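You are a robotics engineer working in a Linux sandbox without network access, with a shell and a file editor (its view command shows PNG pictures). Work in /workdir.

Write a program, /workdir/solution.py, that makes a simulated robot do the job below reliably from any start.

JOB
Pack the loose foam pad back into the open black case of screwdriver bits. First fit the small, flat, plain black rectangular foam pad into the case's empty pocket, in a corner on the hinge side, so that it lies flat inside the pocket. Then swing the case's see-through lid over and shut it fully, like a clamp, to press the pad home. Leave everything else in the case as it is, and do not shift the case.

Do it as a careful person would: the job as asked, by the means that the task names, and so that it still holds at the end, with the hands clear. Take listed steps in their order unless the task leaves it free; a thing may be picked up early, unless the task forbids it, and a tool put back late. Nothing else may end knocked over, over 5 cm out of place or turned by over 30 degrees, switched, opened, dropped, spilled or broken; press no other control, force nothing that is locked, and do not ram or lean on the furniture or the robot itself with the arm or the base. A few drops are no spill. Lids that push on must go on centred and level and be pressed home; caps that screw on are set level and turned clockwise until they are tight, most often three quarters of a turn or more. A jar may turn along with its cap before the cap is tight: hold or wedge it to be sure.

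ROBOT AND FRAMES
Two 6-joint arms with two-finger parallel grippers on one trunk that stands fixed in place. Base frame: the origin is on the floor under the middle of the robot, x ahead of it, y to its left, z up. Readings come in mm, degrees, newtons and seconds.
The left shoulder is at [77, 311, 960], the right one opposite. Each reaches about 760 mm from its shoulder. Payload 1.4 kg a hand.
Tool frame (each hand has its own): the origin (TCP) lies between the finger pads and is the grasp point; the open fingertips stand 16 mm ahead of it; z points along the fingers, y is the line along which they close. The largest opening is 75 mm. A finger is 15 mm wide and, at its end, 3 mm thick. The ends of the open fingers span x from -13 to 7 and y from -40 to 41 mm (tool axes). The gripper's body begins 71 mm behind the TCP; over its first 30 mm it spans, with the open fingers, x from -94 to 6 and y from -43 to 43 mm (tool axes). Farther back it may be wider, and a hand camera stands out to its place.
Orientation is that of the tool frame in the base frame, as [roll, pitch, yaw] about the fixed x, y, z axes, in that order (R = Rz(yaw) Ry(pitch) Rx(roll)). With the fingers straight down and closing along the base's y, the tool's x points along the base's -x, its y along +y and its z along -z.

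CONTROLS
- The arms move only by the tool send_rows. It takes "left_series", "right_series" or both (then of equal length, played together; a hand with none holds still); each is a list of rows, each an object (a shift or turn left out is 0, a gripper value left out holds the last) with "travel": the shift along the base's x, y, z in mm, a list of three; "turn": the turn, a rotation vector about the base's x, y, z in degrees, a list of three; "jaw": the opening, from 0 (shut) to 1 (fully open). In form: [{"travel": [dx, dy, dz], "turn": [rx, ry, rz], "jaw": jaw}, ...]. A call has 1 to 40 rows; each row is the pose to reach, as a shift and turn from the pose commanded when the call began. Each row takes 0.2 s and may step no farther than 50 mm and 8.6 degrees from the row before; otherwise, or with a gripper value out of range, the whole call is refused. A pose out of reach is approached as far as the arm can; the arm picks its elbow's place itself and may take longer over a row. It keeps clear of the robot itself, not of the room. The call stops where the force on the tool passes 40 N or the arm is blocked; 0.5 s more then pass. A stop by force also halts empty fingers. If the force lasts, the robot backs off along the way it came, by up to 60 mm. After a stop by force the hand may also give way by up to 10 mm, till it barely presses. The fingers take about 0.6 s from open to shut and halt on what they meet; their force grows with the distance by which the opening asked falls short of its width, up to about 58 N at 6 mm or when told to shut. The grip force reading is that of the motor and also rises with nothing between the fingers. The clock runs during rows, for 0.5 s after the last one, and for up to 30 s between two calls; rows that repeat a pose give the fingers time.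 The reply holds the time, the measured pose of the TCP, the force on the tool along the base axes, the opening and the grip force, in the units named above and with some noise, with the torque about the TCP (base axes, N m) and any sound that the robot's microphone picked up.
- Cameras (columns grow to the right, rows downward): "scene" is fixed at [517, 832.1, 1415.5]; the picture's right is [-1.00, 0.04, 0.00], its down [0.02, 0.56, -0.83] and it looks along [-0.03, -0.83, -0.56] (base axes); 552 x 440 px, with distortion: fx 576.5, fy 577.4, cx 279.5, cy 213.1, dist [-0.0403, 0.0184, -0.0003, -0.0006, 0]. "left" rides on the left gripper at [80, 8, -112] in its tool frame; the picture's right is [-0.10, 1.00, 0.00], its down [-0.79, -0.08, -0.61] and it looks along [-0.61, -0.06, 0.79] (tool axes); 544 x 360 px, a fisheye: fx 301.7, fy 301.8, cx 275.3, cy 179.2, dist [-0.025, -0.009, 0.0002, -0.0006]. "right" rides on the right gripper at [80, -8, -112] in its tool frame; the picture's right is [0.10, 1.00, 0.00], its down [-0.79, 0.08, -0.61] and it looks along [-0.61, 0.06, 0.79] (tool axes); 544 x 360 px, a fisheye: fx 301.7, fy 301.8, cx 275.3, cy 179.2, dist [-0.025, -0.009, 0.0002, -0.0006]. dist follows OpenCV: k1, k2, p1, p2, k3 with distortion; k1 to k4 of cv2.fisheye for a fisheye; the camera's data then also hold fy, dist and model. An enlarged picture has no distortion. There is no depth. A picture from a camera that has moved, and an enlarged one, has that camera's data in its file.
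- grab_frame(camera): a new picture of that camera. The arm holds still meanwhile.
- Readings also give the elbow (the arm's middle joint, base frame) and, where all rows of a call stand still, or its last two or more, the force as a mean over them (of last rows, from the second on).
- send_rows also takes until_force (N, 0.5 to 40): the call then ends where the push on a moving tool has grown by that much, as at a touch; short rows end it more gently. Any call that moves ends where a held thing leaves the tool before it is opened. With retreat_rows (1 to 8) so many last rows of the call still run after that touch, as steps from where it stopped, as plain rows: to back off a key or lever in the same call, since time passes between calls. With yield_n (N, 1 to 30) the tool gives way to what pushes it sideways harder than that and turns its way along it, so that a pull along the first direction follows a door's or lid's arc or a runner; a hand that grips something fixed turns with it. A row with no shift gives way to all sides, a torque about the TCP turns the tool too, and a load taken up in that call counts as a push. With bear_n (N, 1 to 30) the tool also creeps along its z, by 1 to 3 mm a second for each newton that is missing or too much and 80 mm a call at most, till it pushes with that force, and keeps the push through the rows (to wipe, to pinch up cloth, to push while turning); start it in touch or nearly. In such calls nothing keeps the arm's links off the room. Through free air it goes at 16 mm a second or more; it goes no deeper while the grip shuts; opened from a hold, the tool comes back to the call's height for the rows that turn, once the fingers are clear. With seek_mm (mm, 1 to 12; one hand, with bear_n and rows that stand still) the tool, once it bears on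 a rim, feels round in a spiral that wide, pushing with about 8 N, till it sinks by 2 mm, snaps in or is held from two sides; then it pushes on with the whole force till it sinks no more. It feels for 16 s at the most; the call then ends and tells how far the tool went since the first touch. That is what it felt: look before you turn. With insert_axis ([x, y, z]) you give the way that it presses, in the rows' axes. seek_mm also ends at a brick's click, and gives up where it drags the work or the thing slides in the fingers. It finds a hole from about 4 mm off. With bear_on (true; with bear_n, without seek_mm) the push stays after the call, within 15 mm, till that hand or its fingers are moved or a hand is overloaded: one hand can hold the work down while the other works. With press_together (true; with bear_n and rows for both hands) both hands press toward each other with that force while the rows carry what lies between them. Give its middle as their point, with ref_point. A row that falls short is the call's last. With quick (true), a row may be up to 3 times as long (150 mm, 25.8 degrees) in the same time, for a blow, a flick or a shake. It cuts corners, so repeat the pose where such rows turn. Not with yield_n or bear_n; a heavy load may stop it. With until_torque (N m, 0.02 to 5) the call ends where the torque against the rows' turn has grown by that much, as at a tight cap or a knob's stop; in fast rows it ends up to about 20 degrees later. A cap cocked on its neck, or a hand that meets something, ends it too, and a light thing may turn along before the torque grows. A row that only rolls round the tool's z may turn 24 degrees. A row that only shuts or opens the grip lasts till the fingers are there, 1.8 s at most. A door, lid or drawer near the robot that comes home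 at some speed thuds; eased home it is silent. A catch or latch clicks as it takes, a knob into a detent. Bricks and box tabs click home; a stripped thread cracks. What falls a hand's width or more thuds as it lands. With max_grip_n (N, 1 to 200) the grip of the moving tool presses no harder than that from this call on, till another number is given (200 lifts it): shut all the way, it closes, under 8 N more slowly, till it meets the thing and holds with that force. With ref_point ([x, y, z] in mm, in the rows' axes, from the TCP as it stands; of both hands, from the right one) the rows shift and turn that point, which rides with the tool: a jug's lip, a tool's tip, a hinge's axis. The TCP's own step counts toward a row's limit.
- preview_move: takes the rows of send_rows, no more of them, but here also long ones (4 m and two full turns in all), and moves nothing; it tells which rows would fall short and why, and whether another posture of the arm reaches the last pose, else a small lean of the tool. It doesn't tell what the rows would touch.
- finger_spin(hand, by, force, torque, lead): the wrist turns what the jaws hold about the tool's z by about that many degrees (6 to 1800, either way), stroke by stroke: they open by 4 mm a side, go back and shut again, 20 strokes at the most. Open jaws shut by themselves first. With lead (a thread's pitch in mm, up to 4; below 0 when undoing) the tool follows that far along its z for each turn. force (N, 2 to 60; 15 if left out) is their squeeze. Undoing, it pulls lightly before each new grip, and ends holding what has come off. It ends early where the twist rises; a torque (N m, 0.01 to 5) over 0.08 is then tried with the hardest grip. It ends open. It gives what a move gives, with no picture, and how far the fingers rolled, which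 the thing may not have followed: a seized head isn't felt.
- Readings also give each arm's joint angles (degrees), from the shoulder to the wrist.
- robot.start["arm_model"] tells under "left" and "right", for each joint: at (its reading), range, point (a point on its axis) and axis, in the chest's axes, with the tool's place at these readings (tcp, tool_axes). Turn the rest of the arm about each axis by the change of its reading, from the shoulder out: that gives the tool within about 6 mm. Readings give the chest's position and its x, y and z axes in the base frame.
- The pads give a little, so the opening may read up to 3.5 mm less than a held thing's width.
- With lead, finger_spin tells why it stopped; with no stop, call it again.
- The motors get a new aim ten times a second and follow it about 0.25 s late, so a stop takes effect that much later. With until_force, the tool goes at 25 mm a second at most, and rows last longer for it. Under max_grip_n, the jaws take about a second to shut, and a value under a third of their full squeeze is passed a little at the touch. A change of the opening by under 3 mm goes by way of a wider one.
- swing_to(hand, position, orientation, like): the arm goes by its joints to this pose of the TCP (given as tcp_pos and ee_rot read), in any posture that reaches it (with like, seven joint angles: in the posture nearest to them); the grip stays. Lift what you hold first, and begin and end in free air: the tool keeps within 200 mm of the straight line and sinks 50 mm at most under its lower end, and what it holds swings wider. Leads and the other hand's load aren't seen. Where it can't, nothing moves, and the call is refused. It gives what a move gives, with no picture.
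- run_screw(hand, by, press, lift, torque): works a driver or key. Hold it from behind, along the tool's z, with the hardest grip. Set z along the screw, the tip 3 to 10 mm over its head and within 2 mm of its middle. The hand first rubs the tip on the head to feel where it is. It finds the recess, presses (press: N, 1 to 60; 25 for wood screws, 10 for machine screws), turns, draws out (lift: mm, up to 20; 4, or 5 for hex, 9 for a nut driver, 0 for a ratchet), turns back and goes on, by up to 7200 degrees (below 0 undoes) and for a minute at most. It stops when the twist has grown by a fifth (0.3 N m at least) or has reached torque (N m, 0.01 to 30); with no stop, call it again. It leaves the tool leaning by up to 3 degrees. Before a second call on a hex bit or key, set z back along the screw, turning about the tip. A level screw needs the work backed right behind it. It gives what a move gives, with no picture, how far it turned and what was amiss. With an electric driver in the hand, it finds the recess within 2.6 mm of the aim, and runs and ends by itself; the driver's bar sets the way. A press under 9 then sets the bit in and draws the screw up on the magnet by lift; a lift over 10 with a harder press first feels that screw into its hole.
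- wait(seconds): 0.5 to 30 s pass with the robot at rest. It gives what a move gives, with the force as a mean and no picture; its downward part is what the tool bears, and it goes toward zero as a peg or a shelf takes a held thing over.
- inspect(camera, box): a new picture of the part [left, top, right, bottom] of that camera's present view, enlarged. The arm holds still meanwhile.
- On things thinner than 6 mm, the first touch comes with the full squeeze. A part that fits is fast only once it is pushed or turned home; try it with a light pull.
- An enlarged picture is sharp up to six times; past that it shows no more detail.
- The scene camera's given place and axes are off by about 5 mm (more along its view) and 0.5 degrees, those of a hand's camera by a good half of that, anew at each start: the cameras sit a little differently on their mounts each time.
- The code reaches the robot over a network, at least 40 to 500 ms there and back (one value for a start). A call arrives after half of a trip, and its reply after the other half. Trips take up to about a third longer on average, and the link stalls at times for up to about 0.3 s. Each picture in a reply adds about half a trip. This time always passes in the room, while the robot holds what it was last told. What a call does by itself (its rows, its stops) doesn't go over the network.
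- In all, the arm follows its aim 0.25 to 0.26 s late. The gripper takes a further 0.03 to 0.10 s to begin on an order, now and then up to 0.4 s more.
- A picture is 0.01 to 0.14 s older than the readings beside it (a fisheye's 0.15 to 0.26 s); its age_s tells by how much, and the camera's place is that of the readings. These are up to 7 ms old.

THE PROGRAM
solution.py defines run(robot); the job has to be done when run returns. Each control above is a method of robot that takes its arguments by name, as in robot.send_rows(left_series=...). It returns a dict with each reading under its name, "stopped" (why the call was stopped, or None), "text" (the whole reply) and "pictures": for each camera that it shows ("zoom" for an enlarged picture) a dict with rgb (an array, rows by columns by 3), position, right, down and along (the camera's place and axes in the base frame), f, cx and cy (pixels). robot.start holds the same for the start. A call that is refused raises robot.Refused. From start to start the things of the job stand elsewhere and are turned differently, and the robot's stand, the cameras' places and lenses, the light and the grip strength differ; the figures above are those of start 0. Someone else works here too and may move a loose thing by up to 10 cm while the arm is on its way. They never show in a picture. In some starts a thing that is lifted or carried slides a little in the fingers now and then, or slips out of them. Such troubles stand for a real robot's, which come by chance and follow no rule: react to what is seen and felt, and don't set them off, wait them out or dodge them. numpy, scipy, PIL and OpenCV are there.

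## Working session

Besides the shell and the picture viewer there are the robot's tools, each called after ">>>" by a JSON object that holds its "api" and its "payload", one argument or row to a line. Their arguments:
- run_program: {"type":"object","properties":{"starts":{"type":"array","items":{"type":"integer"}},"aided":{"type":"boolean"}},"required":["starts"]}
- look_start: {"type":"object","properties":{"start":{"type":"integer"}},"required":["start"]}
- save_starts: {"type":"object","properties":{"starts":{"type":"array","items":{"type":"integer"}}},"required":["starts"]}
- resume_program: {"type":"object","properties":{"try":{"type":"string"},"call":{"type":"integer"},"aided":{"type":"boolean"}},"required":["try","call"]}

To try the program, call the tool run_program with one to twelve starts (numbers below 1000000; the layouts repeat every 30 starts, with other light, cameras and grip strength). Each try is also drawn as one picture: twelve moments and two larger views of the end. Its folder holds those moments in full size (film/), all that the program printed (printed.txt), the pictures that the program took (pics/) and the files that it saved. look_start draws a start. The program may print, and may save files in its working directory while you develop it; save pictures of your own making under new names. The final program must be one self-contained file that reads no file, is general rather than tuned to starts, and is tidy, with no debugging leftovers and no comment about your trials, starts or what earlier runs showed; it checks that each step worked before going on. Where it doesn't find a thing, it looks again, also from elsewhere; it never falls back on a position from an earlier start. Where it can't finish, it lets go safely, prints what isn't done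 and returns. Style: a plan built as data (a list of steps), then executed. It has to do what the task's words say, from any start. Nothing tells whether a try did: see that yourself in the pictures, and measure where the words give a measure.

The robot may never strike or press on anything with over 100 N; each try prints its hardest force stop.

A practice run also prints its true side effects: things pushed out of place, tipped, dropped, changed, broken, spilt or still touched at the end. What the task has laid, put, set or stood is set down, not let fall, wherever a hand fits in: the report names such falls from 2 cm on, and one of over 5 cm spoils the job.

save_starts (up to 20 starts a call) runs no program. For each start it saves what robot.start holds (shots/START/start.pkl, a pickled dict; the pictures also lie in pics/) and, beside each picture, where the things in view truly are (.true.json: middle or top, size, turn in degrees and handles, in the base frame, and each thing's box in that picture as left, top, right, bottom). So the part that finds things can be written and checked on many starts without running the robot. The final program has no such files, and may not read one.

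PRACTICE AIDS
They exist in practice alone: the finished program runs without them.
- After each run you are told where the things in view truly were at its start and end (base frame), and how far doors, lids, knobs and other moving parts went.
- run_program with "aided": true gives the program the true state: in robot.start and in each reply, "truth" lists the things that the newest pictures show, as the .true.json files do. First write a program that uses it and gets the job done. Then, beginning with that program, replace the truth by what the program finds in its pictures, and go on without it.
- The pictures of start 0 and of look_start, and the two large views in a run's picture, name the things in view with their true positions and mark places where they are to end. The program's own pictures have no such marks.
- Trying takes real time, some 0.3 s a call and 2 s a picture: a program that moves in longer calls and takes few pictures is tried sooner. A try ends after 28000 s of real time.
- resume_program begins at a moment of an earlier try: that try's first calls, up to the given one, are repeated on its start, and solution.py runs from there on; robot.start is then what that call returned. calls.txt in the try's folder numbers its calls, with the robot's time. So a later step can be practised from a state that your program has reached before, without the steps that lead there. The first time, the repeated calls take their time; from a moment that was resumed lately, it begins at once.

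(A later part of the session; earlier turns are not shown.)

```bash
cd /workdir; cat src/a_head.py src/b_geom.py src/c_view.py src/d_models.py src/e_find.py
```

```text
"""Pack the foam pad into the bit case and shut the lid.

Units are mm, degrees and newtons. The case's frame has its origin on the table under the
middle of the empty pocket, x toward the hinge, y away from the bits and z up. A lean tips
the fingers from straight down toward the way they face.
"""
from collections import namedtuple

import cv2
import numpy as np
from scipy.ndimage import map_coordinates
from scipy.spatial.transform import Rotation

UP = np.array([0.0, 0.0, 1.0])

# The table, in the base frame.
TABLE_Z = 720.0
WORK_AREA = ((250.0, 720.0), (-330.0, 430.0))

# The pad.
PAD_HALF, PAD_ROUNDING = np.array([19.5, 15.5, 4.5]), 2.0

# The case, its lid and the prop that the open lid leans on, in the case's frame.
CASE_X, CASE_Y, CASE_CORNER = (-70.0, 25.0), (-140.0, 20.0), 11.5
CASE_MIDDLE = (-22.5, -30.0, 15.0)
RIM_Z, WALL, BEVEL = 22.0, 3.0, 1.0
CROSS_DIVIDER_X, LONG_DIVIDER_Y, DIVIDER_Z = (-24.5, -20.5), (-20.7, -17.3), 21.5
LABEL_X, LABEL_Y, LABEL_Z = (-39.5, -27.2), (-11.3, 11.0), 12.5
POCKET_MOUTH = np.array([-0.35, 0.15, 23.2])
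HINGE = np.array([27.0, -60.0, 22.0])
LID_LENGTH, LID_DEPTH, LID_OPEN = 97.0, 14.0, 124.0
SHUT_Z = RIM_Z + LID_DEPTH
LID_PROP = ((62.0, -118.0, 0.0), (104.0, -2.0, 55.0))

# The hand, in the tool's frame. A finger's section is its z, its x span and its y span.
FINGER_SECTIONS = ((16.0, (-3.5, 6.5), (0.0, 2.8)),
                   (-11.0, (-29.0, 7.0), (0.5, 7.5)),
                   (-60.0, (-65.0, 8.0), (1.0, 28.0)))
TIP_CORNER = np.array([6.5, 0.0, 16.0])
PALM = ((-94.0, 8.0), (-52.0, 52.0), (-105.0, -58.0))
MAX_GAP, MAX_ROWS = 75.0, 40

# The arms. Places are those of the left hand; the right one mirrors them.
JOINT_DRAG = np.array([0.18, 0.75, 0.25, 0.32, 0.32, 0.25])     # friction's lag, joint by joint
JOINT_MARGIN = 4.0
ELBOW, ELBOW_STEADY, ELBOW_LEAST = 2, 44.0, 34.0                # its index, and bends to keep
REST_PLACE = (300.0, 400.0, 985.0)
LOOKOUTS = (((320.0, 200.0, 900.0), 0.0), ((400.0, 60.0, 900.0), 15.0))     # place and lean

# Gripping the pad.
PAD_VIEW = (35.0, 55.0)                 # how far back and up the hand looks at it from
GRIP_X, TIP_HEIGHT = -2.5, 5.0          # the fingertips: along the pad, and over its underside
APPROACH_GAP, RELEASE_GAP, GRIP_FORCE = 48.0, 34.5, 10.0

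# Carrying it and putting it in, in the case's frame.
CARRY_HEIGHT, HOVER_HEIGHT = 34.0, 45.0
BESIDE_CASE = (-50.0, 70.0, CARRY_HEIGHT)
RELAY_PLACE = (-60.0, 90.0, 0.0)        # where it is laid down for another grip
INSERT_LEANS, RELAY_LEANS = (20, 23, 26, 29, 32, 35, 38), (20, 14, 26, 8, 32, 38)
INSERT_BENDS = (72.0, 62.0, 52.0)
LINE_UP_HEIGHT = 3.5                    # over the pocket's mouth
FEEL_SPOTS, SEATED_Z = ((-8.0, -4.0), (-3.0, 4.0)), 13.5
RAKE_Z, DRAG_Z, RAKE_END = 26.0, 4.0, 65.0

# Shutting the lid, in the case's frame.
LID_VIEW = (-60.0, -12.0, 40.0)         # from over its free edge to where the hand looks from
LID_GRASP_Y, LID_OVERLAP, LID_ROOM = -75.0, 22.0, 12.0
LID_CRADLE_GAP, LID_LEFT_AT = 36.0, 34.0    # the opening, and the lid's angle, when it is let down
LID_LEANS, LID_BENDS = (8, 12, 16, 20, 24, 27, 30), (52.0, ELBOW_STEADY, ELBOW_LEAST)
PRESS_SPOT, PRESS_LEAN, PRESS_FORCES = (-57.0, -60.0), 25.0, (6.0, 14.0, 25.0)
SHUT_GAP = 4.0

MAX_SETBACKS = 12


class Unfinished(Exception):
    """A step could not be completed."""


def require(condition, trouble):
    if not condition:
        raise Unfinished(trouble)


# ---------------------------------------------------------------- geometry

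def turn(x=0.0, y=0.0, z=0.0):
    """Rotation by these angles about the fixed x, y and z axes, in that order."""
    return Rotation.from_euler("xyz", [x, y, z], degrees=True).as_matrix()


def turn_vector(rot):
    return np.degrees(cv2.Rodrigues(rot)[0][:, 0])


def turn_by(vector):
    return cv2.Rodrigues(np.radians(vector))[0]


def unit(v):
    return v / np.linalg.norm(v, axis=-1, keepdims=True)


def grid(*axes):
    """All combinations of the given values, one to a row."""
    return np.stack(np.meshgrid(*axes, indexing="ij"), -1).reshape(-1, len(axes)).astype(float)


class Pose:
    """A rigid placement: calling it maps points, @ chains placements."""

    def __init__(self, pos=(0.0, 0.0, 0.0), rot=np.eye(3)):
        self.pos, self.rot = np.array(pos, float), np.array(rot, float)

    def __call__(self, points):
        return np.asarray(points, float) @ self.rot.T + self.pos

    def __matmul__(self, other):
        return Pose(self(other.pos), self.rot @ other.rot)

    def inverse(self):
        return Pose(-self.rot.T @ self.pos, self.rot.T)

    def shifted(self, shift):
        return Pose(self.pos + shift, self.rot)

    def offset_to(self, other):
        """Shift and rotation vector that lead to the other pose."""
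        return np.r_[other.pos - self.pos, turn_vector(other.rot @ self.rot.T)]

    def moved(self, offset):
        return Pose(self.pos + offset[:3], turn_by(offset[3:]) @ self.rot)

    def way_to(self, other, stride, swing=6.0):
        """Evenly spaced poses on the straight way to the other pose, that one included."""
        offset = self.offset_to(other)
        count = int(max(np.linalg.norm(offset[:3]) / stride, np.linalg.norm(offset[3:]) / swing)) + 1
        return [self.moved(offset * (k + 1) / count) for k in range(count)]

    @property
    def heading(self):
        return float(np.degrees(np.arctan2(self.rot[1, 0], self.rot[0, 0])))

    @property
    def slant(self):
        return float(np.degrees(np.arccos(np.clip(self.rot[2, 2], -1, 1))))


# ---------------------------------------------------------------- pictures

class View:
    """A picture with its camera, and a mask of what is known to hide the scene."""

    def __init__(self, picture):
        self.data = picture
        self.rgb = np.asarray(picture["rgb"], np.float32)
        self.gray = cv2.GaussianBlur(self.rgb.mean(2), (0, 0), 0.6)
        self.camera = Pose(picture["position"],
                           np.column_stack([picture[k] for k in ("right", "down", "along")]))
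        self.focal = picture["f"]
        self.clear = np.zeros(self.gray.shape, np.uint8)
        self.clear[2:-2, 2:-2] = 1

    def pixels(self, points):
        x, y, z = np.moveaxis((points - self.camera.pos) @ self.camera.rot, -1, 0)
        k = self.data.get("dist")
        if self.data.get("model") == "fisheye":
            r = np.hypot(x, y) + 1e-9
            a = np.minimum(np.arctan2(r, z), 1.4)
            scale = a * (1 + k[0] * a**2 + k[1] * a**4 + k[2] * a**6 + k[3] * a**8) / r
        else:
            scale = 1 / np.maximum(z, 1e-3)
            if k is not None:
                r2 = np.minimum((x * x + y * y) * scale**2, 1.0)
                scale = scale * (1 + k[0] * r2 + k[1] * r2**2)
        return np.stack([self.data["cx"] + self.focal * scale * x,
                         self.data["cy"] + self.data.get("fy", self.focal) * scale * y], -1)

    def sample(self, points, image=None):
        uv = self.pixels(points)
        return map_coordinates(self.gray if image is None else image, [uv[..., 1], uv[..., 0]],
                               order=1, mode="nearest")

    def sees(self, points):
        uv = self.pixels(points)
        return map_coordinates(self.clear, [uv[..., 1], uv[..., 0]], order=0) > 0

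    def hide(self, corners, margin):
        """Marks the picture of the convex body with these corners as hidden."""
        between = (corners[:, None] + corners[None]).reshape(-1, 3) / 2
        hull = cv2.convexHull(np.clip(self.pixels(between), -3000, 3000).astype(np.int32))
        depth = np.linalg.norm(corners - self.camera.pos, axis=1).mean()
        cv2.fillConvexPoly(self.clear, hull, 0)
        cv2.polylines(self.clear, [hull], True, 0, max(1, int(2 * margin * self.focal / depth)))


def edge_rows(points, tangents, bright, contrast, sigma):
    """Edge samples: place, direction, the brighter side, least contrast, uncertainty."""
    count = len(points)
    return np.column_stack([points, np.broadcast_to(tangents, (count, 3)),
                            np.broadcast_to(bright, (count, 3)),
                            np.full(count, contrast), np.full(count, sigma)])


def line_edge(start, end, bright, contrast, sigma, spacing=1.5):
    start, end = np.array(start, float), np.array(end, float)
    count = max(2, int(np.linalg.norm(end - start) / spacing))
    steps = (np.arange(count)[:, None] + 0.5) / count
    return edge_rows(start + steps * (end - start), unit(end - start), bright, contrast, sigma)


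def silhouette(corners, rounding, eye, contrast, sigma, spacing):
    """Outline of a dark convex body, the hull of its corners grown by the rounding."""
    middle = corners.mean(0)
    ahead = unit(middle - eye)
    side = unit(np.cross(ahead, [0.31, 0.52, 0.09]))
    rays = corners - eye
    flat = rays @ np.column_stack([side, np.cross(ahead, side)]) / (rays @ ahead)[:, None]
    starts = corners[cv2.convexHull(flat.astype(np.float32), returnPoints=False)[:, 0]]
    spans = np.roll(starts, -1, 0) - starts
    lengths = np.linalg.norm(spans, axis=1)
    outward = unit(np.cross(spans, starts - eye))
    outward *= np.sign(((starts - middle) * outward).sum(1))[:, None]
    counts = np.maximum(1, np.round(lengths / spacing)).astype(int)
    which = np.repeat(np.arange(len(starts)), counts)
    steps = np.concatenate([(np.arange(n) + 0.5) / n for n in counts])[:, None]
    points = starts[which] + steps * spans[which] + rounding * outward[which]
    return edge_rows(points, unit(spans)[which], outward[which], contrast, sigma)


def find_edges(view, rows, pose, reach):
    """Searches the picture across each edge sample.

    Gives the samples' places, search directions, offsets found (NaN where there is no
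    edge) and uncertainties, for the samples that are in view.
    """
    points, tangents = pose(rows[:, :3]), rows[:, 3:6] @ pose.rot.T
    rays = points - view.camera.pos
    across = unit(np.cross(tangents, rays))
    across *= np.sign((across * (rows[:, 6:9] @ pose.rot.T)).sum(1) + 1e-9)[:, None]
    pixel = np.linalg.norm(rays, axis=1) / view.focal
    seen = view.sees(points) & view.sees(points + 3 * pixel[:, None] * across)
    points, tangents, across, pixel, rows = (a[seen] for a in (points, tangents, across, pixel, rows))
    if not len(points):
        return points, across, pixel, pixel
    step = max(0.6 * np.median(pixel), reach / 24)
    offsets = step * np.arange(-int(reach / step) - 4, int(reach / step) + 5)
    line = points[:, None] + offsets[None, :, None] * across[:, None]
    profile = sum(view.sample(line + (k * 1.5 * pixel[:, None] * tangents)[:, None])
                  for k in (-1, 0, 1)) / 3
    rise = profile[:, 4:] - profile[:, :-4]
    offsets = offsets[2:-2]
    peaks = (rise[:, 1:-1] >= rise[:, :-2]) & (rise[:, 1:-1] >= rise[:, 2:])
    near = np.exp(-0.5 * (offsets[1:-1] / (reach + step)) ** 2)
    best = np.argmax(peaks * rise[:, 1:-1] * near, axis=1) + 1
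    index = np.arange(len(points))
    before, top, after = (rise[index, best + k] for k in (-1, 0, 1))
    found = offsets[best] + step * 0.5 * (before - after) / np.minimum(before - 2 * top + after, -1e-6)
    level = profile[index, best + 2] + 8
    good = peaks[index, best - 1] & (top / level > rows[:, 9])
    return points, across, np.where(good, found, np.nan), np.hypot(rows[:, 10], 0.3 * pixel)


def edge_offset(view, rows, pose, reach):
    """How far a straight edge lies from its samples, or NaN if the view shows no such edge."""
    found = find_edges(view, rows, pose, reach)[2]
    sound = found[~np.isnan(found)]
    agreeing = np.abs(sound - np.median(sound)) < 0.6 if len(sound) else sound
    return np.median(sound) if agreeing.sum() > 0.6 * len(rows) else np.nan


def fit_pose(views, outline, start, spread, reaches, pivot=(0, 0, 0)):
    """Fits a body's edges to the views, searching less far in each round.

    The spread tells how far the pose may lie from the start, in mm and degrees along the
    base's axes. Gives the pose and the share of the edges in view that agree with it.
    """
    to_pivot = Pose(pivot)
    anchor = pose = start @ to_pivot
    prior = np.diag(1 / np.asarray(spread, float) ** 2)
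    share = 0.0
    for reach in reaches:
        body = pose @ to_pivot.inverse()
        parts = [find_edges(v, outline(body.inverse()(v.camera.pos)), body, reach) for v in views]
        points, across, found, sigma = (np.concatenate(a) for a in zip(*parts))
        good = ~np.isnan(found)
        if good.sum() < 8:
            return body, 0.0
        jac = np.hstack([across, np.radians(np.cross(points - pose.pos, across))])[good]
        found, sigma = found[good], sigma[good]
        pull, change = prior @ pose.offset_to(anchor), np.zeros(6)
        for tolerance in reach * np.array([1, 0.6, 0.4, 0.25, 0.2, 0.2]):
            scale = np.hypot(sigma, tolerance)
            weight = 1 / (4 * scale**2 * (1 + ((found - jac @ change) / scale) ** 2) ** 2)
            change = np.linalg.solve(jac.T * weight @ jac + prior, jac.T @ (weight * found) + pull)
        pose = pose.moved(change)
        share = np.sum(np.abs(found - jac @ change) < 2 * sigma + 0.15) / len(good)
    return pose @ to_pivot.inverse(), float(share)


# ---------------------------------------------------------------- shapes

def rounded_rectangle(xs, ys, radius, inset):
    """Corner arcs of a rounded rectangle, drawn in by the inset, and their outward normals."""
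    angles = np.radians(np.arange(4)[:, None] * 90 + np.linspace(0, 90, 6))
    normals = np.stack([np.cos(angles), np.sin(angles)], -1)
    centres = np.array([[xs[1] - radius, ys[1] - radius], [xs[0] + radius, ys[1] - radius],
                        [xs[0] + radius, ys[0] + radius], [xs[1] - radius, ys[0] + radius]])
    return (centres[:, None] + (radius - inset) * normals).reshape(-1, 2)


def at_height(points, z):
    return np.column_stack([points, np.full(len(points), z)])


def case_corners():
    ring = rounded_rectangle(CASE_X, CASE_Y, CASE_CORNER, BEVEL)
    return np.vstack([at_height(ring, BEVEL), at_height(ring, RIM_Z - BEVEL)])


def case_outline(eye):
    """The case against the table; on the hinge side the lid makes the edge less sure."""
    rows = silhouette(case_corners(), BEVEL, eye, 0.3, 0.15, 2.0)
    by_hinge = rows[:, 0] > CASE_X[1] - 2
    rows[by_hinge, 10] = 0.4
    return rows[~(by_hinge & (rows[:, 1] < LONG_DIVIDER_Y[1]))]


def case_details(eye):
    """The outline, the magnetiser's label and the lit tops of the dividers."""
    inner_x, inner_y = (CASE_X[0] + WALL, CASE_X[1] - WALL), CASE_Y[1] - WALL
    rows = [case_outline(eye)]
    for side, sign in ((0, 1), (1, -1)):
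        x, y = CROSS_DIVIDER_X[side], LONG_DIVIDER_Y[side]
        rows.append(line_edge([x, LONG_DIVIDER_Y[1] + 2, DIVIDER_Z], [x, inner_y - 2, DIVIDER_Z],
                              [sign, 0, 0], 0.05, 0.2))
        rows.append(line_edge([inner_x[0] + 2, y, DIVIDER_Z], [inner_x[1] - 2, y, DIVIDER_Z],
                              [0, sign, 0], 0.05, 0.3, 3.0))
        x, y = LABEL_X[side], LABEL_Y[side]
        rows.append(line_edge([x, LABEL_Y[0] + 1, LABEL_Z], [x, LABEL_Y[1] - 1, LABEL_Z],
                              [sign, 0, 0], 0.2, 0.2))
        rows.append(line_edge([LABEL_X[0] + 1, y, LABEL_Z], [LABEL_X[1] - 1, y, LABEL_Z],
                              [0, sign, 0], 0.2, 0.15, 1.0))
    return np.vstack(rows)


def case_front(eye):
    """The part of the outline that a shut lid leaves in view from the front."""
    rows = case_outline(eye)
    return rows[(rows[:, 0] < CASE_X[0] + CASE_CORNER + 2) & (rows[:, 2] < RIM_Z - 3)]


def lid_pose(angle):
    """The lid's frame in the case's: on the hinge, and like the case's when the lid is shut."""
    return Pose(HINGE, turn(y=angle))


def lid_corners(angle):
    return lid_pose(angle)(grid([-LID_LENGTH, 0], np.subtract(CASE_Y, HINGE[1]), [0, LID_DEPTH]))


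def pad_corners(inset=0.0):
    return grid([-1, 1], [-1, 1], [-1, 1]) * (PAD_HALF - inset)


def pad_outline(eye):
    return silhouette(pad_corners(PAD_ROUNDING), PAD_ROUNDING, eye, 0.15, 0.1, 1.0)


def finger_corners(gap, side, part):
    """Corners of a finger's tip (part 0) or root (part 1) in the tool's frame."""
    return np.array([[x, side * (gap / 2 + y), z]
                     for z, xs, ys in FINGER_SECTIONS[part:part + 2] for x in xs for y in ys])


def finger_outline(gap, eye):
    rows = np.vstack([silhouette(finger_corners(gap, side, 0), 0.0, eye, 0.2, 0.15, 0.6)
                      for side in (-1, 1)])
    return rows[rows[:, 2] > -5]


# ---------------------------------------------------------------- finding things

def footprint(corners, eye, cell, size):
    """Which cells of the table a convex body covers, as seen from the eye."""
    shadow = corners[:, :2] + (corners[:, :2] - eye[:2]) * corners[:, 2:] / np.maximum(
        eye[2] - corners[:, 2:], 5)
    mask = np.zeros((2 * size + 1,) * 2, np.uint8)
    return cv2.fillConvexPoly(mask, cv2.convexHull(np.int32(shadow[:, ::-1] / cell + size + 0.5)), 1)


def dark_places(view, corners, covers, headings, area, cell):
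    """Poses on the table where a dark body stands out, the clearest first.

    What the covers (convex bodies that go with it) hide is left out of the comparison.
    """
    size = int(np.linalg.norm(corners, axis=1).max() / cell) + 20
    xs, ys = (np.arange(low - size * cell, high + size * cell, cell) for low, high in area)
    table = at_height(grid(xs, ys), TABLE_Z).reshape(len(xs), len(ys), 3)
    seen = view.sees(table).astype(np.float32)
    level = cv2.morphologyEx(np.log(view.sample(table) + 10), cv2.MORPH_OPEN, np.ones((3, 3))) * seen
    eye = view.camera.pos - table.mean((0, 1))
    scores = []
    for heading in headings:
        body, *hidden = (footprint(c @ turn(z=heading).T, eye, cell, size) for c in [corners] + covers)
        free = 1 - np.max([0 * body] + hidden, axis=0)
        ring = cv2.dilate(body, np.ones((9, 9))) - cv2.dilate(body, np.ones((3, 3)))
        stats = []
        for mask in (cv2.erode(body * free, np.ones((3, 3))), ring * free):
            kernel = np.float32(mask / max(mask.sum(), 1))
            share, total, square = (cv2.filter2D(a, -1, kernel, borderType=cv2.BORDER_CONSTANT)
                                    for a in (seen, level, level * level))
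            mean, square = total / np.maximum(share, 0.01), square / np.maximum(share, 0.01)
            stats.append((share, mean, np.sqrt(np.maximum(square - mean**2, 0))))
        (share_in, dark, mottle_in), (share_out, light, mottle_out) = stats
        contrast = light - dark - (mottle_in + mottle_out) / 2
        scores.append(contrast * (share_in > 0.6) * (share_out > 0.4))
    table, scores = table[size:-size, size:-size], np.array(scores)[:, size:-size, size:-size]
    best, which = scores.max(0), scores.argmax(0)
    peaks = np.argwhere((best >= cv2.dilate(best, np.ones((15, 15)))) & (best > 0.2))
    return [Pose(table[i, j], turn(z=headings[which[i, j]]))
            for i, j in sorted(peaks, key=lambda p: -best[p[0], p[1]])]
```

```bash
cd /workdir; cat src/g_arm.py src/h_look.py src/i_route.py
```

```text
# ---------------------------------------------------------------- arms

def pointing(heading, lean):
    """Fingers down, tipped toward the heading by the lean, and closing across the heading."""
    return turn(z=heading) @ turn(y=-lean) @ np.diag([-1.0, 1.0, -1.0])


class Chain:
    """The kinematics of one arm."""

    def __init__(self, start, side):
        model = start["arm_model"][side]
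        self.used = np.linalg.norm(model["axis"], axis=1) > 0
        self.home, self.limits, self.points, axes = (
            np.array(model[key], float)[self.used] for key in ("at", "range", "point", "axis"))
        self.axes = unit(axes)
        self.points += start["chest position"]
        self.tool = Pose(np.add(model["tcp"], start["chest position"]),
                         Rotation.from_matrix(np.transpose(model["tool_axes"])).as_matrix())

    def links(self, joints):
        """The tool's pose, and each joint's point and axis."""
        link, points, axes = Pose(), [], []
        for point, axis, angle in zip(self.points, self.axes, joints - self.home):
            points.append(link(point))
            axes.append(link.rot @ axis)
            rot = turn_by(axis * angle)
            link = link @ Pose(point - rot @ point, rot)
        return link @ self.tool, np.array(points), np.array(axes)

    def solve(self, target, joints=None, margin=0.5):
        """Joint angles for the pose that keep this far from their limits, or None."""
        joints = self.home if joints is None else joints
        low, high = self.limits.T + [[margin], [-margin]]
        weights = np.array([1, 1, 1, 3, 3, 3])
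        misses = [np.inf] * 4
        while len(misses) < 60:
            tool, points, axes = self.links(joints)
            error = tool.offset_to(target) * weights
            misses.append(np.linalg.norm(error))
            if misses[-1] < 0.02:
                return joints
            if misses[-1] > 0.9 * misses[-5]:
                break
            jac = np.hstack([np.radians(np.cross(axes, tool.pos - points)), axes]) * weights
            step = np.linalg.solve(jac @ jac.T + 0.005 * np.eye(len(joints)), jac @ error)
            joints = np.clip(joints + step * min(1, 20 / np.abs(step).max()), low, high)
        return None


class Arm:
    """One arm with its hand camera.

    Poses are those of the real tool: the readings, turned by the tilt error that the camera
    last showed. Each joint is led by the angle that its friction holds it back.
    """

    def __init__(self, robot, side):
        self.robot, self.side = robot, side
        self.chain = Chain(robot.start, side)
        self.reply = robot.start
        self.skew = np.eye(3)
        self.stated_mount = self.pose.inverse() @ View(robot.start["pictures"][side]).camera
        self.mount, self.mount_share = self.stated_mount, 0.0
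        self.drag = JOINT_DRAG
        self.bias = np.zeros(len(self.drag))
        self.command, self.command_known = self.stated_pose, True
        self.clicked = False
        self.outward = 1 if side == "left" else -1
        self.rest = Pose(np.multiply(REST_PLACE, [1, self.outward, 1]), pointing(0, 0))

    def read(self, name):
        return np.array(self.reply[f"{self.side}_{name}"], float)

    @property
    def stated_pose(self):
        return Pose(self.read("tcp_pos"), turn(*self.read("ee_rot")))

    @property
    def pose(self):
        return Pose(self.stated_pose.pos, self.skew @ self.stated_pose.rot)

    @property
    def joints(self):
        stated = self.read("joint angles")[self.chain.used]
        solved = self.chain.solve(self.stated_pose, stated, -5)
        return stated if solved is None else solved

    @property
    def gap(self):
        return float(self.read("finger_gap"))

    def solve(self, pose, joints=None, margin=0.5):
        return self.chain.solve(Pose(pose.pos, self.skew.T @ pose.rot), joints, margin)

    def reaches(self, poses, bend=ELBOW_STEADY, margin=JOINT_MARGIN):
        """Whether the poses can be taken one after another, with the elbow bent this much.

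        Near its full stretch the arm wobbles.
        """
        joints = None
        for pose in poses:
            joints = self.solve(pose, joints, margin)
            if joints is None or joints[ELBOW] < bend:
                return False
        return True

    def send(self, rows, **options):
        self.reply = self.robot.send_rows(**{f"{self.side}_series": rows}, **options)
        self.clicked |= "click" in self.reply["text"]

    def drive(self, path, gaps=None, **options):
        """Takes the joints along the path; tells whether that went without a stop."""
        anchor = self.joints
        sense, aims = np.zeros(len(anchor)), []
        for joints in path:
            turned = np.abs(joints - anchor) > 0.05
            sense = np.where(turned, np.sign(joints - anchor), sense)
            anchor = np.where(turned, joints, anchor)
            aims.append(joints + self.bias + sense * self.drag)
        for first in range(0, len(aims), MAX_ROWS):
            rows = []
            for k, aim in enumerate(aims[first:first + MAX_ROWS], first):
                offset = self.command.offset_to(self.chain.links(aim)[0])
                rows.append({"travel": offset[:3].tolist(), "turn": offset[3:].tolist()})
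                if gaps is not None:
                    rows[-1]["jaw"] = float(gaps[k] / MAX_GAP)
            self.send(rows, **options)
            if self.reply["stopped"] or "out of reach" in self.reply["text"]:
                self.command, self.command_known = self.stated_pose, False
                return False
            self.command = self.command.moved(offset)
        if not self.command_known and np.count_nonzero(sense) > 3:
            trace("resync", self.command.offset_to(self.chain.links(self.joints + self.bias + sense * self.drag)[0]))
            self.command = self.chain.links(self.joints + self.bias + sense * self.drag)[0]
            self.command_known = True
        short = np.clip(path[-1] - self.joints, -0.3, 0.3)
        self.bias = np.clip(self.bias + 0.25 * short * np.abs(sense), -0.8, 0.8)
        self.drag = np.clip(self.drag + 0.15 * short * sense, 0.5 * JOINT_DRAG, 1.5 * JOINT_DRAG)
        return True

    def follow(self, poses, gaps=None, **options):
        path = [self.joints]
        for pose in poses:
            path.append(self.solve(pose, path[-1]))
            if path[-1] is None:
                raise Unfinished(f"the {self.side} arm cannot reach {np.round(pose.pos)}")
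        return self.drive(path[1:], gaps, **options)

    def move(self, *targets, stride=25.0, **options):
        """Goes straight from target to target, by about the stride in each row."""
        poses = [self.pose]
        for target in targets:
            poses += poses[-1].way_to(target, stride)
        return self.follow(poses[1:] + poses[-1:], **options)

    def settle(self, target, miss, tries=8):
        """Goes to the target, again and again till miss(pose) is under 1; tells whether it is."""
        for _ in range(tries):
            if miss(self.pose) < 1 or not self.move(target, stride=6):
                break
            trace("settle", self.pose.offset_to(target))
        return miss(self.pose) < 1

    def sinking(self):
        """The tool's shift for each mm that it sinks when only the shoulder turns, and that turn."""
        tool, points, axes = self.chain.links(self.joints)
        rate = np.radians(np.cross(axes[1], tool.pos - points[1]))
        return rate / -rate[2], np.eye(len(axes))[1] / -rate[2]

    def sink(self, depth):
        """Lowers the tool by the shoulder alone, so that no other joint can stick or jump."""
        joints, step = self.joints, self.sinking()[1]
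        depths = np.linspace(0, depth, int(abs(depth) / 1.5) + 2)[1:]
        return self.drive([joints + step * d for d in [*depths, depth]])

    def press(self, force):
        """Bears straight down on what the fingertips touch, and lifts off."""
        self.send([{}] * 12, bear_n=force, insert_axis=[0, 0, -1])
        self.send([{"travel": [0, 0, 10 * k]} for k in range(1, 10)])
        self.command, self.command_known = self.stated_pose, False

    def set_gap(self, gap):
        """Works the fingers, with the joints' lead taken off so that the arm stays put."""
        j0 = self.joints  # dev
        self.drive([self.joints])
        trace("lead off", self.joints - j0, "bias", self.bias, "drag", self.drag)
        self.send([{"jaw": float(gap / MAX_GAP)}], max_grip_n=GRIP_FORCE)

    def level(self, thing, heading=None):
        """Corrects the turn error by a thing known to lie level; gives its corrected pose."""
        change = turn(z=thing.heading if heading is None else heading) @ thing.rot.T
        pivot = self.pose.pos
        self.skew = change @ self.skew
        return Pose(pivot + change @ (thing.pos - pivot), change @ thing.rot)


# ---------------------------------------------------------------- looking

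class Sight:
    """A new picture of one camera, from which parts can be enlarged."""

    tilt = 0.7

    def __init__(self, robot, name):
        self.robot, self.name = robot, name
        self.correction, self.covers = Pose(), []
        self.picture = robot.grab_frame(camera=name)["pictures"][name]

    def view(self, picture):
        view = View(picture)
        view.camera = self.correction @ view.camera
        for corners in self.covers:
            view.hide(corners, 1.5)
        return view

    @property
    def wide(self):
        return self.view(self.picture)

    def enlarge(self, points, margin):
        """An enlarged view of the points and of the margin (mm) around them."""
        wide = self.wide
        size = np.array(wide.gray.shape[::-1])
        pixels = np.clip(wide.pixels(points), 0, size)
        depth = np.linalg.norm(points - wide.camera.pos, axis=1).min()
        half = np.clip(np.ptp(pixels, axis=0).max() / 2 + margin * wide.focal / depth, 30, size[1] / 2)
        middle = np.clip((pixels.min(0) + pixels.max(0)) / 2, half, size - half)
        box = [int(v) for v in np.r_[middle - half, middle + half]]
        return self.view(self.robot.inspect(camera=self.name, box=box)["pictures"]["zoom"])


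class HandSight(Sight):
    """A hand camera's picture, with the arm's corrections and the fingers masked out."""

    tilt = 4.0

    def __init__(self, arm):
        super().__init__(arm.robot, arm.side)
        stated = View(self.picture).camera
        tool = stated @ arm.stated_mount.inverse()
        self.tool = Pose(tool.pos, arm.skew @ tool.rot)
        self.correction = self.tool @ arm.mount @ stated.inverse()
        self.covers = [self.tool(finger_corners(arm.gap, side, part))
                       for side in (-1, 1) for part in (0, 1)] + [self.tool(grid(*PALM))]


def measure_mount(arm):
    """Finds where the camera really sits from where it shows the fingertips."""
    sight = HandSight(arm)
    sight.covers = []
    tips = np.vstack([finger_corners(arm.gap, side, 0) for side in (-1, 1)])
    view = sight.enlarge(sight.tool(tips), 5)
    fingers, share = fit_pose([view], lambda eye: finger_outline(arm.gap, eye), sight.tool,
                              [3, 3, 3, 0.3, 0.3, 0.3], [5, 3, 2, 1, 0.6, 0.5])
    note("fingers", [view], lambda eye: finger_outline(arm.gap, eye), fingers, share)
    if share > arm.mount_share:
        arm.mount, arm.mount_share = fingers.inverse() @ sight.tool @ arm.mount, share


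def around(pose, reach):
    return tuple((middle - reach, middle + reach) for middle in pose.pos[:2])


def case_fits(view, guesses, tilt, stages):
    """Fits the case from each guess; gives the different poses found and their shares, best first."""
    fits, different = [], []
    for pose in guesses:
        for outline, reaches in stages:
            pose, share = fit_pose([view], outline, pose, [12, 12, 10, tilt, tilt, 5], reaches, CASE_MIDDLE)
        fits.append((pose, share))
    for pose, share in sorted(fits, key=lambda fit: -fit[1]):
        if all(np.linalg.norm(pose.offset_to(other)) > 2 for other, _ in different):
            different.append((pose, share))
    return different


def shows_label(view, case):
    """Whether the magnetiser's light label stands out of the dark case where it belongs."""
    label = case(grid(np.linspace(*LABEL_X, 6)[1:-1], np.linspace(*LABEL_Y, 6)[1:-1], [LABEL_Z]))
    dark = np.percentile(view.sample(case(grid(np.linspace(*CASE_X), np.linspace(-15, 15), [RIM_Z]))), 20)
    trace("label", view.sees(label).mean(), np.median(view.sample(label)) / dark)
    return view.sees(label).mean() > 0.5 and np.median(view.sample(label)) > 2 * dark


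def match_case(sight, guess, reach):
    """The case, within this reach of the guess, or None. A poor fit is shaken and tried again."""
    steps = np.arange(-(reach // 13), reach // 13 + 1) * 13
    rough = [(case_outline, [14, 10, 7, 5, 3]), (case_details, [4, 3, 2, 1.5, 1])]
    fits = case_fits(sight.wide, [guess.shifted(s) for s in grid(steps, steps, [0])], sight.tilt, rough)
    view = sight.enlarge(fits[0][0](case_corners()), 12)
    view.hide(fits[0][0](lid_corners(LID_OPEN)), 1)
    shakes = np.random.default_rng(0).uniform(-1, 1, (7, 3, 4, 6)) * [6, 6, 6, 0.7 * sight.tilt, 0.7 * sight.tilt, 2]
    for batch in shakes:
        guesses = [pose.moved(shake) for (pose, _), some in zip(fits, batch) for shake in (np.zeros(6), *some)]
        fits = case_fits(view, guesses, sight.tilt, [(case_details, [5, 4, 3, 2, 1.5, 1])])
        if fits[0][1] > 0.8:
            break
    note("spot case", [view], case_details, *fits[0])
    return fits[0][0] if fits[0][1] > 0.6 else None


def spot_case(sight, area):
    """The open case, somewhere in this area, or None."""
    covers = [lid_corners(LID_OPEN), grid([20, 60], [-160, 40], [0, RIM_Z])]
    for place in dark_places(sight.wide, case_corners(), covers, np.arange(-30, 31, 6), area, 3)[:4]:
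        case = match_case(sight, place, 13)
        if case is not None and shows_label(sight.wide, case):
            return case
    return None


def spot_pad(sight, area, case):
    """The pad lying on the table in this area, or None. What lies on the case does not count."""
    lying = Pose([0, 0, PAD_HALF[2]])
    for pose in dark_places(sight.wide, lying(pad_corners()), [], np.arange(0, 180, 12), area, 1.5)[:3]:
        pose = pose @ lying
        view = sight.enlarge(pose(pad_corners()), 10)
        pose, share = fit_pose([view], pad_outline, pose, [12, 12, 10, sight.tilt, sight.tilt, 15],
                               [7, 5, 4, 3, 2, 1.5, 1, 0.6])
        note("spot pad", [view], pad_outline, pose, share)
        beside = clearance(on_table(pose, PAD_HALF[2]), np.zeros((1, 3)), case) > 0
        if share > 0.7 and beside and view.sees(pose(pad_corners())).mean() > 0.7:
            return pose
    return None


def shows_leaning_pad(view, case):
    """Whether something dark covers the table just outside the pocket's wall."""
    near, beyond = (view.sample(case(grid(np.linspace(-25, 15), CASE_Y[1] + np.linspace(*span), [0])))
                    for span in ((8, 18), (35, 80)))
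    trace("leaning", np.median(near) / np.percentile(beyond, 75))
    return np.median(near) < 0.27 * np.percentile(beyond, 75)


def on_table(pose, height):
    return Pose([*pose.pos[:2], TABLE_Z + height], turn(z=pose.heading))


# ---------------------------------------------------------------- routes

def hand_points(gap):
    """Points spread over the fingers, the palm, the wrist and the hand camera."""
    points = [grid(np.linspace(-94, 8, 6), np.linspace(-45, 45, 5), [-71, -100]),
              grid([-80, -44, -8], [-36, 0, 36], [-130, -165, -200]),
              grid([20, 40, 62, 98], [-24, 0, 24], [-96, -130])]
    for side in (-1, 1):
        for part in (0, 1):
            corners = finger_corners(gap, side, part)
            points.append((corners[:, None] + corners[None]).reshape(-1, 3) / 2)
    return np.vstack(points)


def clearance(tool, body, case):
    """How far the tool's body keeps from the case, its lid (open or shut) and the prop behind it."""
    points = (case.inverse() @ tool)(body)
    boxes = [(points, (CASE_X[0], CASE_Y[0] - 20, 0), (CASE_X[1], CASE_Y[1], SHUT_Z)),
             (points, *LID_PROP),
             (lid_pose(LID_OPEN).inverse()(points), (-LID_LENGTH - 3, -80, -8), (0, 80, LID_DEPTH))]
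    return min(np.linalg.norm(p - np.clip(p, low, high), axis=1).min() for p, low, high in boxes)


def grip_pose(pad, lean, back=0.0, up=0.0):
    """The tool's pose for holding the pad by its upper half, or back and up from there."""
    return fingertips_at(pad, [GRIP_X - back, 0, TIP_HEIGHT - PAD_HALF[2] + up], lean)


def fingertips_at(frame, place, lean):
    """The tool's pose that has the fingertips' lowest corners at this place of the frame."""
    rot = pointing(0, lean)
    return frame @ Pose(place - rot @ TIP_CORNER, rot)


def pad_at(case, x, y, z):
    """The pad, lined up with the case, with the middle of its underside at this place."""
    return case @ Pose([x, y, z + PAD_HALF[2]])


def can_pick(arm, pad, lean, case, bend=ELBOW_STEADY):
    poses = [grip_pose(pad, lean, *offset) for offset in (PAD_VIEW, (0, 30), (0, 0))]
    hand = hand_points(APPROACH_GAP)
    return all(clearance(pose, hand, case) > 10 for pose in poses) and arm.reaches(poses, bend)


def can_insert(arm, lean, case, bend):
    places = (BESIDE_CASE, (0, 0, RIM_Z))
    return arm.reaches([grip_pose(pad_at(case, *place), lean) for place in places], bend)


def pocket_hands(arms, case):
    """The arms and leans that reach the pocket, the steadiest first; a wobbly one only in need."""
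    choices, able = [(arm, lean) for lean in INSERT_LEANS for arm in arms], []
    for bend in INSERT_BENDS:
        able += [choice for choice in choices if choice not in able and can_insert(*choice, case, bend)]
    return able or [choice for choice in choices if can_insert(*choice, case, ELBOW_LEAST)]


def relay_hands(arms, case):
    """The arms and leans that can lay the pad down beside the case."""
    return ((arm, lean) for lean in RELAY_LEANS for arm in arms
            if can_pick(arm, pad_at(case, *RELAY_PLACE), lean, case))


def choose_grip(arms, pad, case, least_lean):
    """Arm, lean and pad pose for picking, and whether that arm can go on to the pocket."""
    for hands, bend in ((pocket_hands, ELBOW_STEADY), (relay_hands, ELBOW_STEADY), (relay_hands, ELBOW_LEAST - 6)):
        direct = hands is pocket_hands
        for arm, lean in hands(arms, case):
            for turned in (pad, pad @ Pose(rot=turn(z=180))):
                if (lean >= least_lean or not direct) and can_pick(arm, turned, lean, case, bend):
                    return arm, lean, turned, direct
    raise Unfinished("neither hand can grip the pad where it lies")


def choose_raking_hand(arms, case):
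    """An arm and lean that reach the pocket, and if possible the table beside it too."""
    hands = pocket_hands(arms, case)
    require(hands, "neither hand can reach the pocket")
    return max(hands, key=lambda hand: hand[0].reaches([fingertips_at(case, [0, RAKE_END, 0], hand[1])]))


def lid_grasp(case, angle, lean, gap=MAX_GAP, overlap=LID_OVERLAP, behind=0.0):
    """The tool astride the lid's free edge, the far finger against its outer corner."""
    corner = lid_pose(angle)([-LID_LENGTH, LID_GRASP_Y - HINGE[1], LID_DEPTH])
    rot = turn(y=-lean) @ pointing(90, 22)
    touch = [0, np.sign(rot[0, 1]) * (gap / 2 - behind), TIP_CORNER[2] - overlap]
    return case @ Pose(corner - rot @ touch, rot)


def lid_entry(case, lean):
    """Poses over the open lid's edge, and then astride it without touching."""
    return [lid_grasp(case, LID_OPEN, lean, overlap=overlap, behind=LID_ROOM)
            for overlap in (-25, LID_OVERLAP - 3)]


def lid_sweep(case, lean):
    """Poses and openings that draw the lid over, then let it down on the near finger."""
    angles = np.arange(LID_OPEN, LID_LEFT_AT - 1, -2.0)
    gaps = np.interp(angles, [72, 96], [LID_CRADLE_GAP, MAX_GAP])
    return [lid_grasp(case, angle, np.clip(90 - angle, lean, 50), gap)
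            for angle, gap in zip(angles, gaps)], gaps


def choose_lid_hand(arms, case):
    """The arm and the least lean with which the lid can be swung."""
    for bend in LID_BENDS:
        for arm in arms:
            for lean in LID_LEANS:
                if arm.reaches(lid_entry(case, lean) + lid_sweep(case, lean)[0], bend):
                    return arm, lean
    raise Unfinished("neither hand can reach the lid")


def travel(arm, target, room, stride=35.0):
    """Takes the lowest way to the target that is in reach and has room(pose) enough."""
    start, shoulder = arm.pose, arm.chain.points[1]
    least = min(20, room(start), room(target)) - 3
    bend = min(ELBOW_LEAST, arm.joints[ELBOW]) - 8
    for lift, pull in grid([0, 20, 40, 80, 130], [0, 40, 90]):
        stops = [pose.shifted(UP * np.clip(TABLE_Z + 200 - pose.pos[2], 0, lift)
                              + pull * unit((shoulder - pose.pos) * [1, 1, 0]))
                 for pose in (start, target) if lift or pull]
        poses = [start]
        for stop in stops + [target]:
            poses += poses[-1].way_to(stop, stride)
        if all(room(pose) > least for pose in poses) and arm.reaches(poses[1:], bend, 1.0):
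            trace("travel", arm.side, lift, pull, len(poses))
            if not arm.follow(poses[1:] + [target]):
                raise Unfinished(f"the {arm.side} arm was stopped ({arm.reply['stopped']})")
            return
    raise Unfinished(f"the {arm.side} arm finds no clear way to {np.round(target.pos)}")
```

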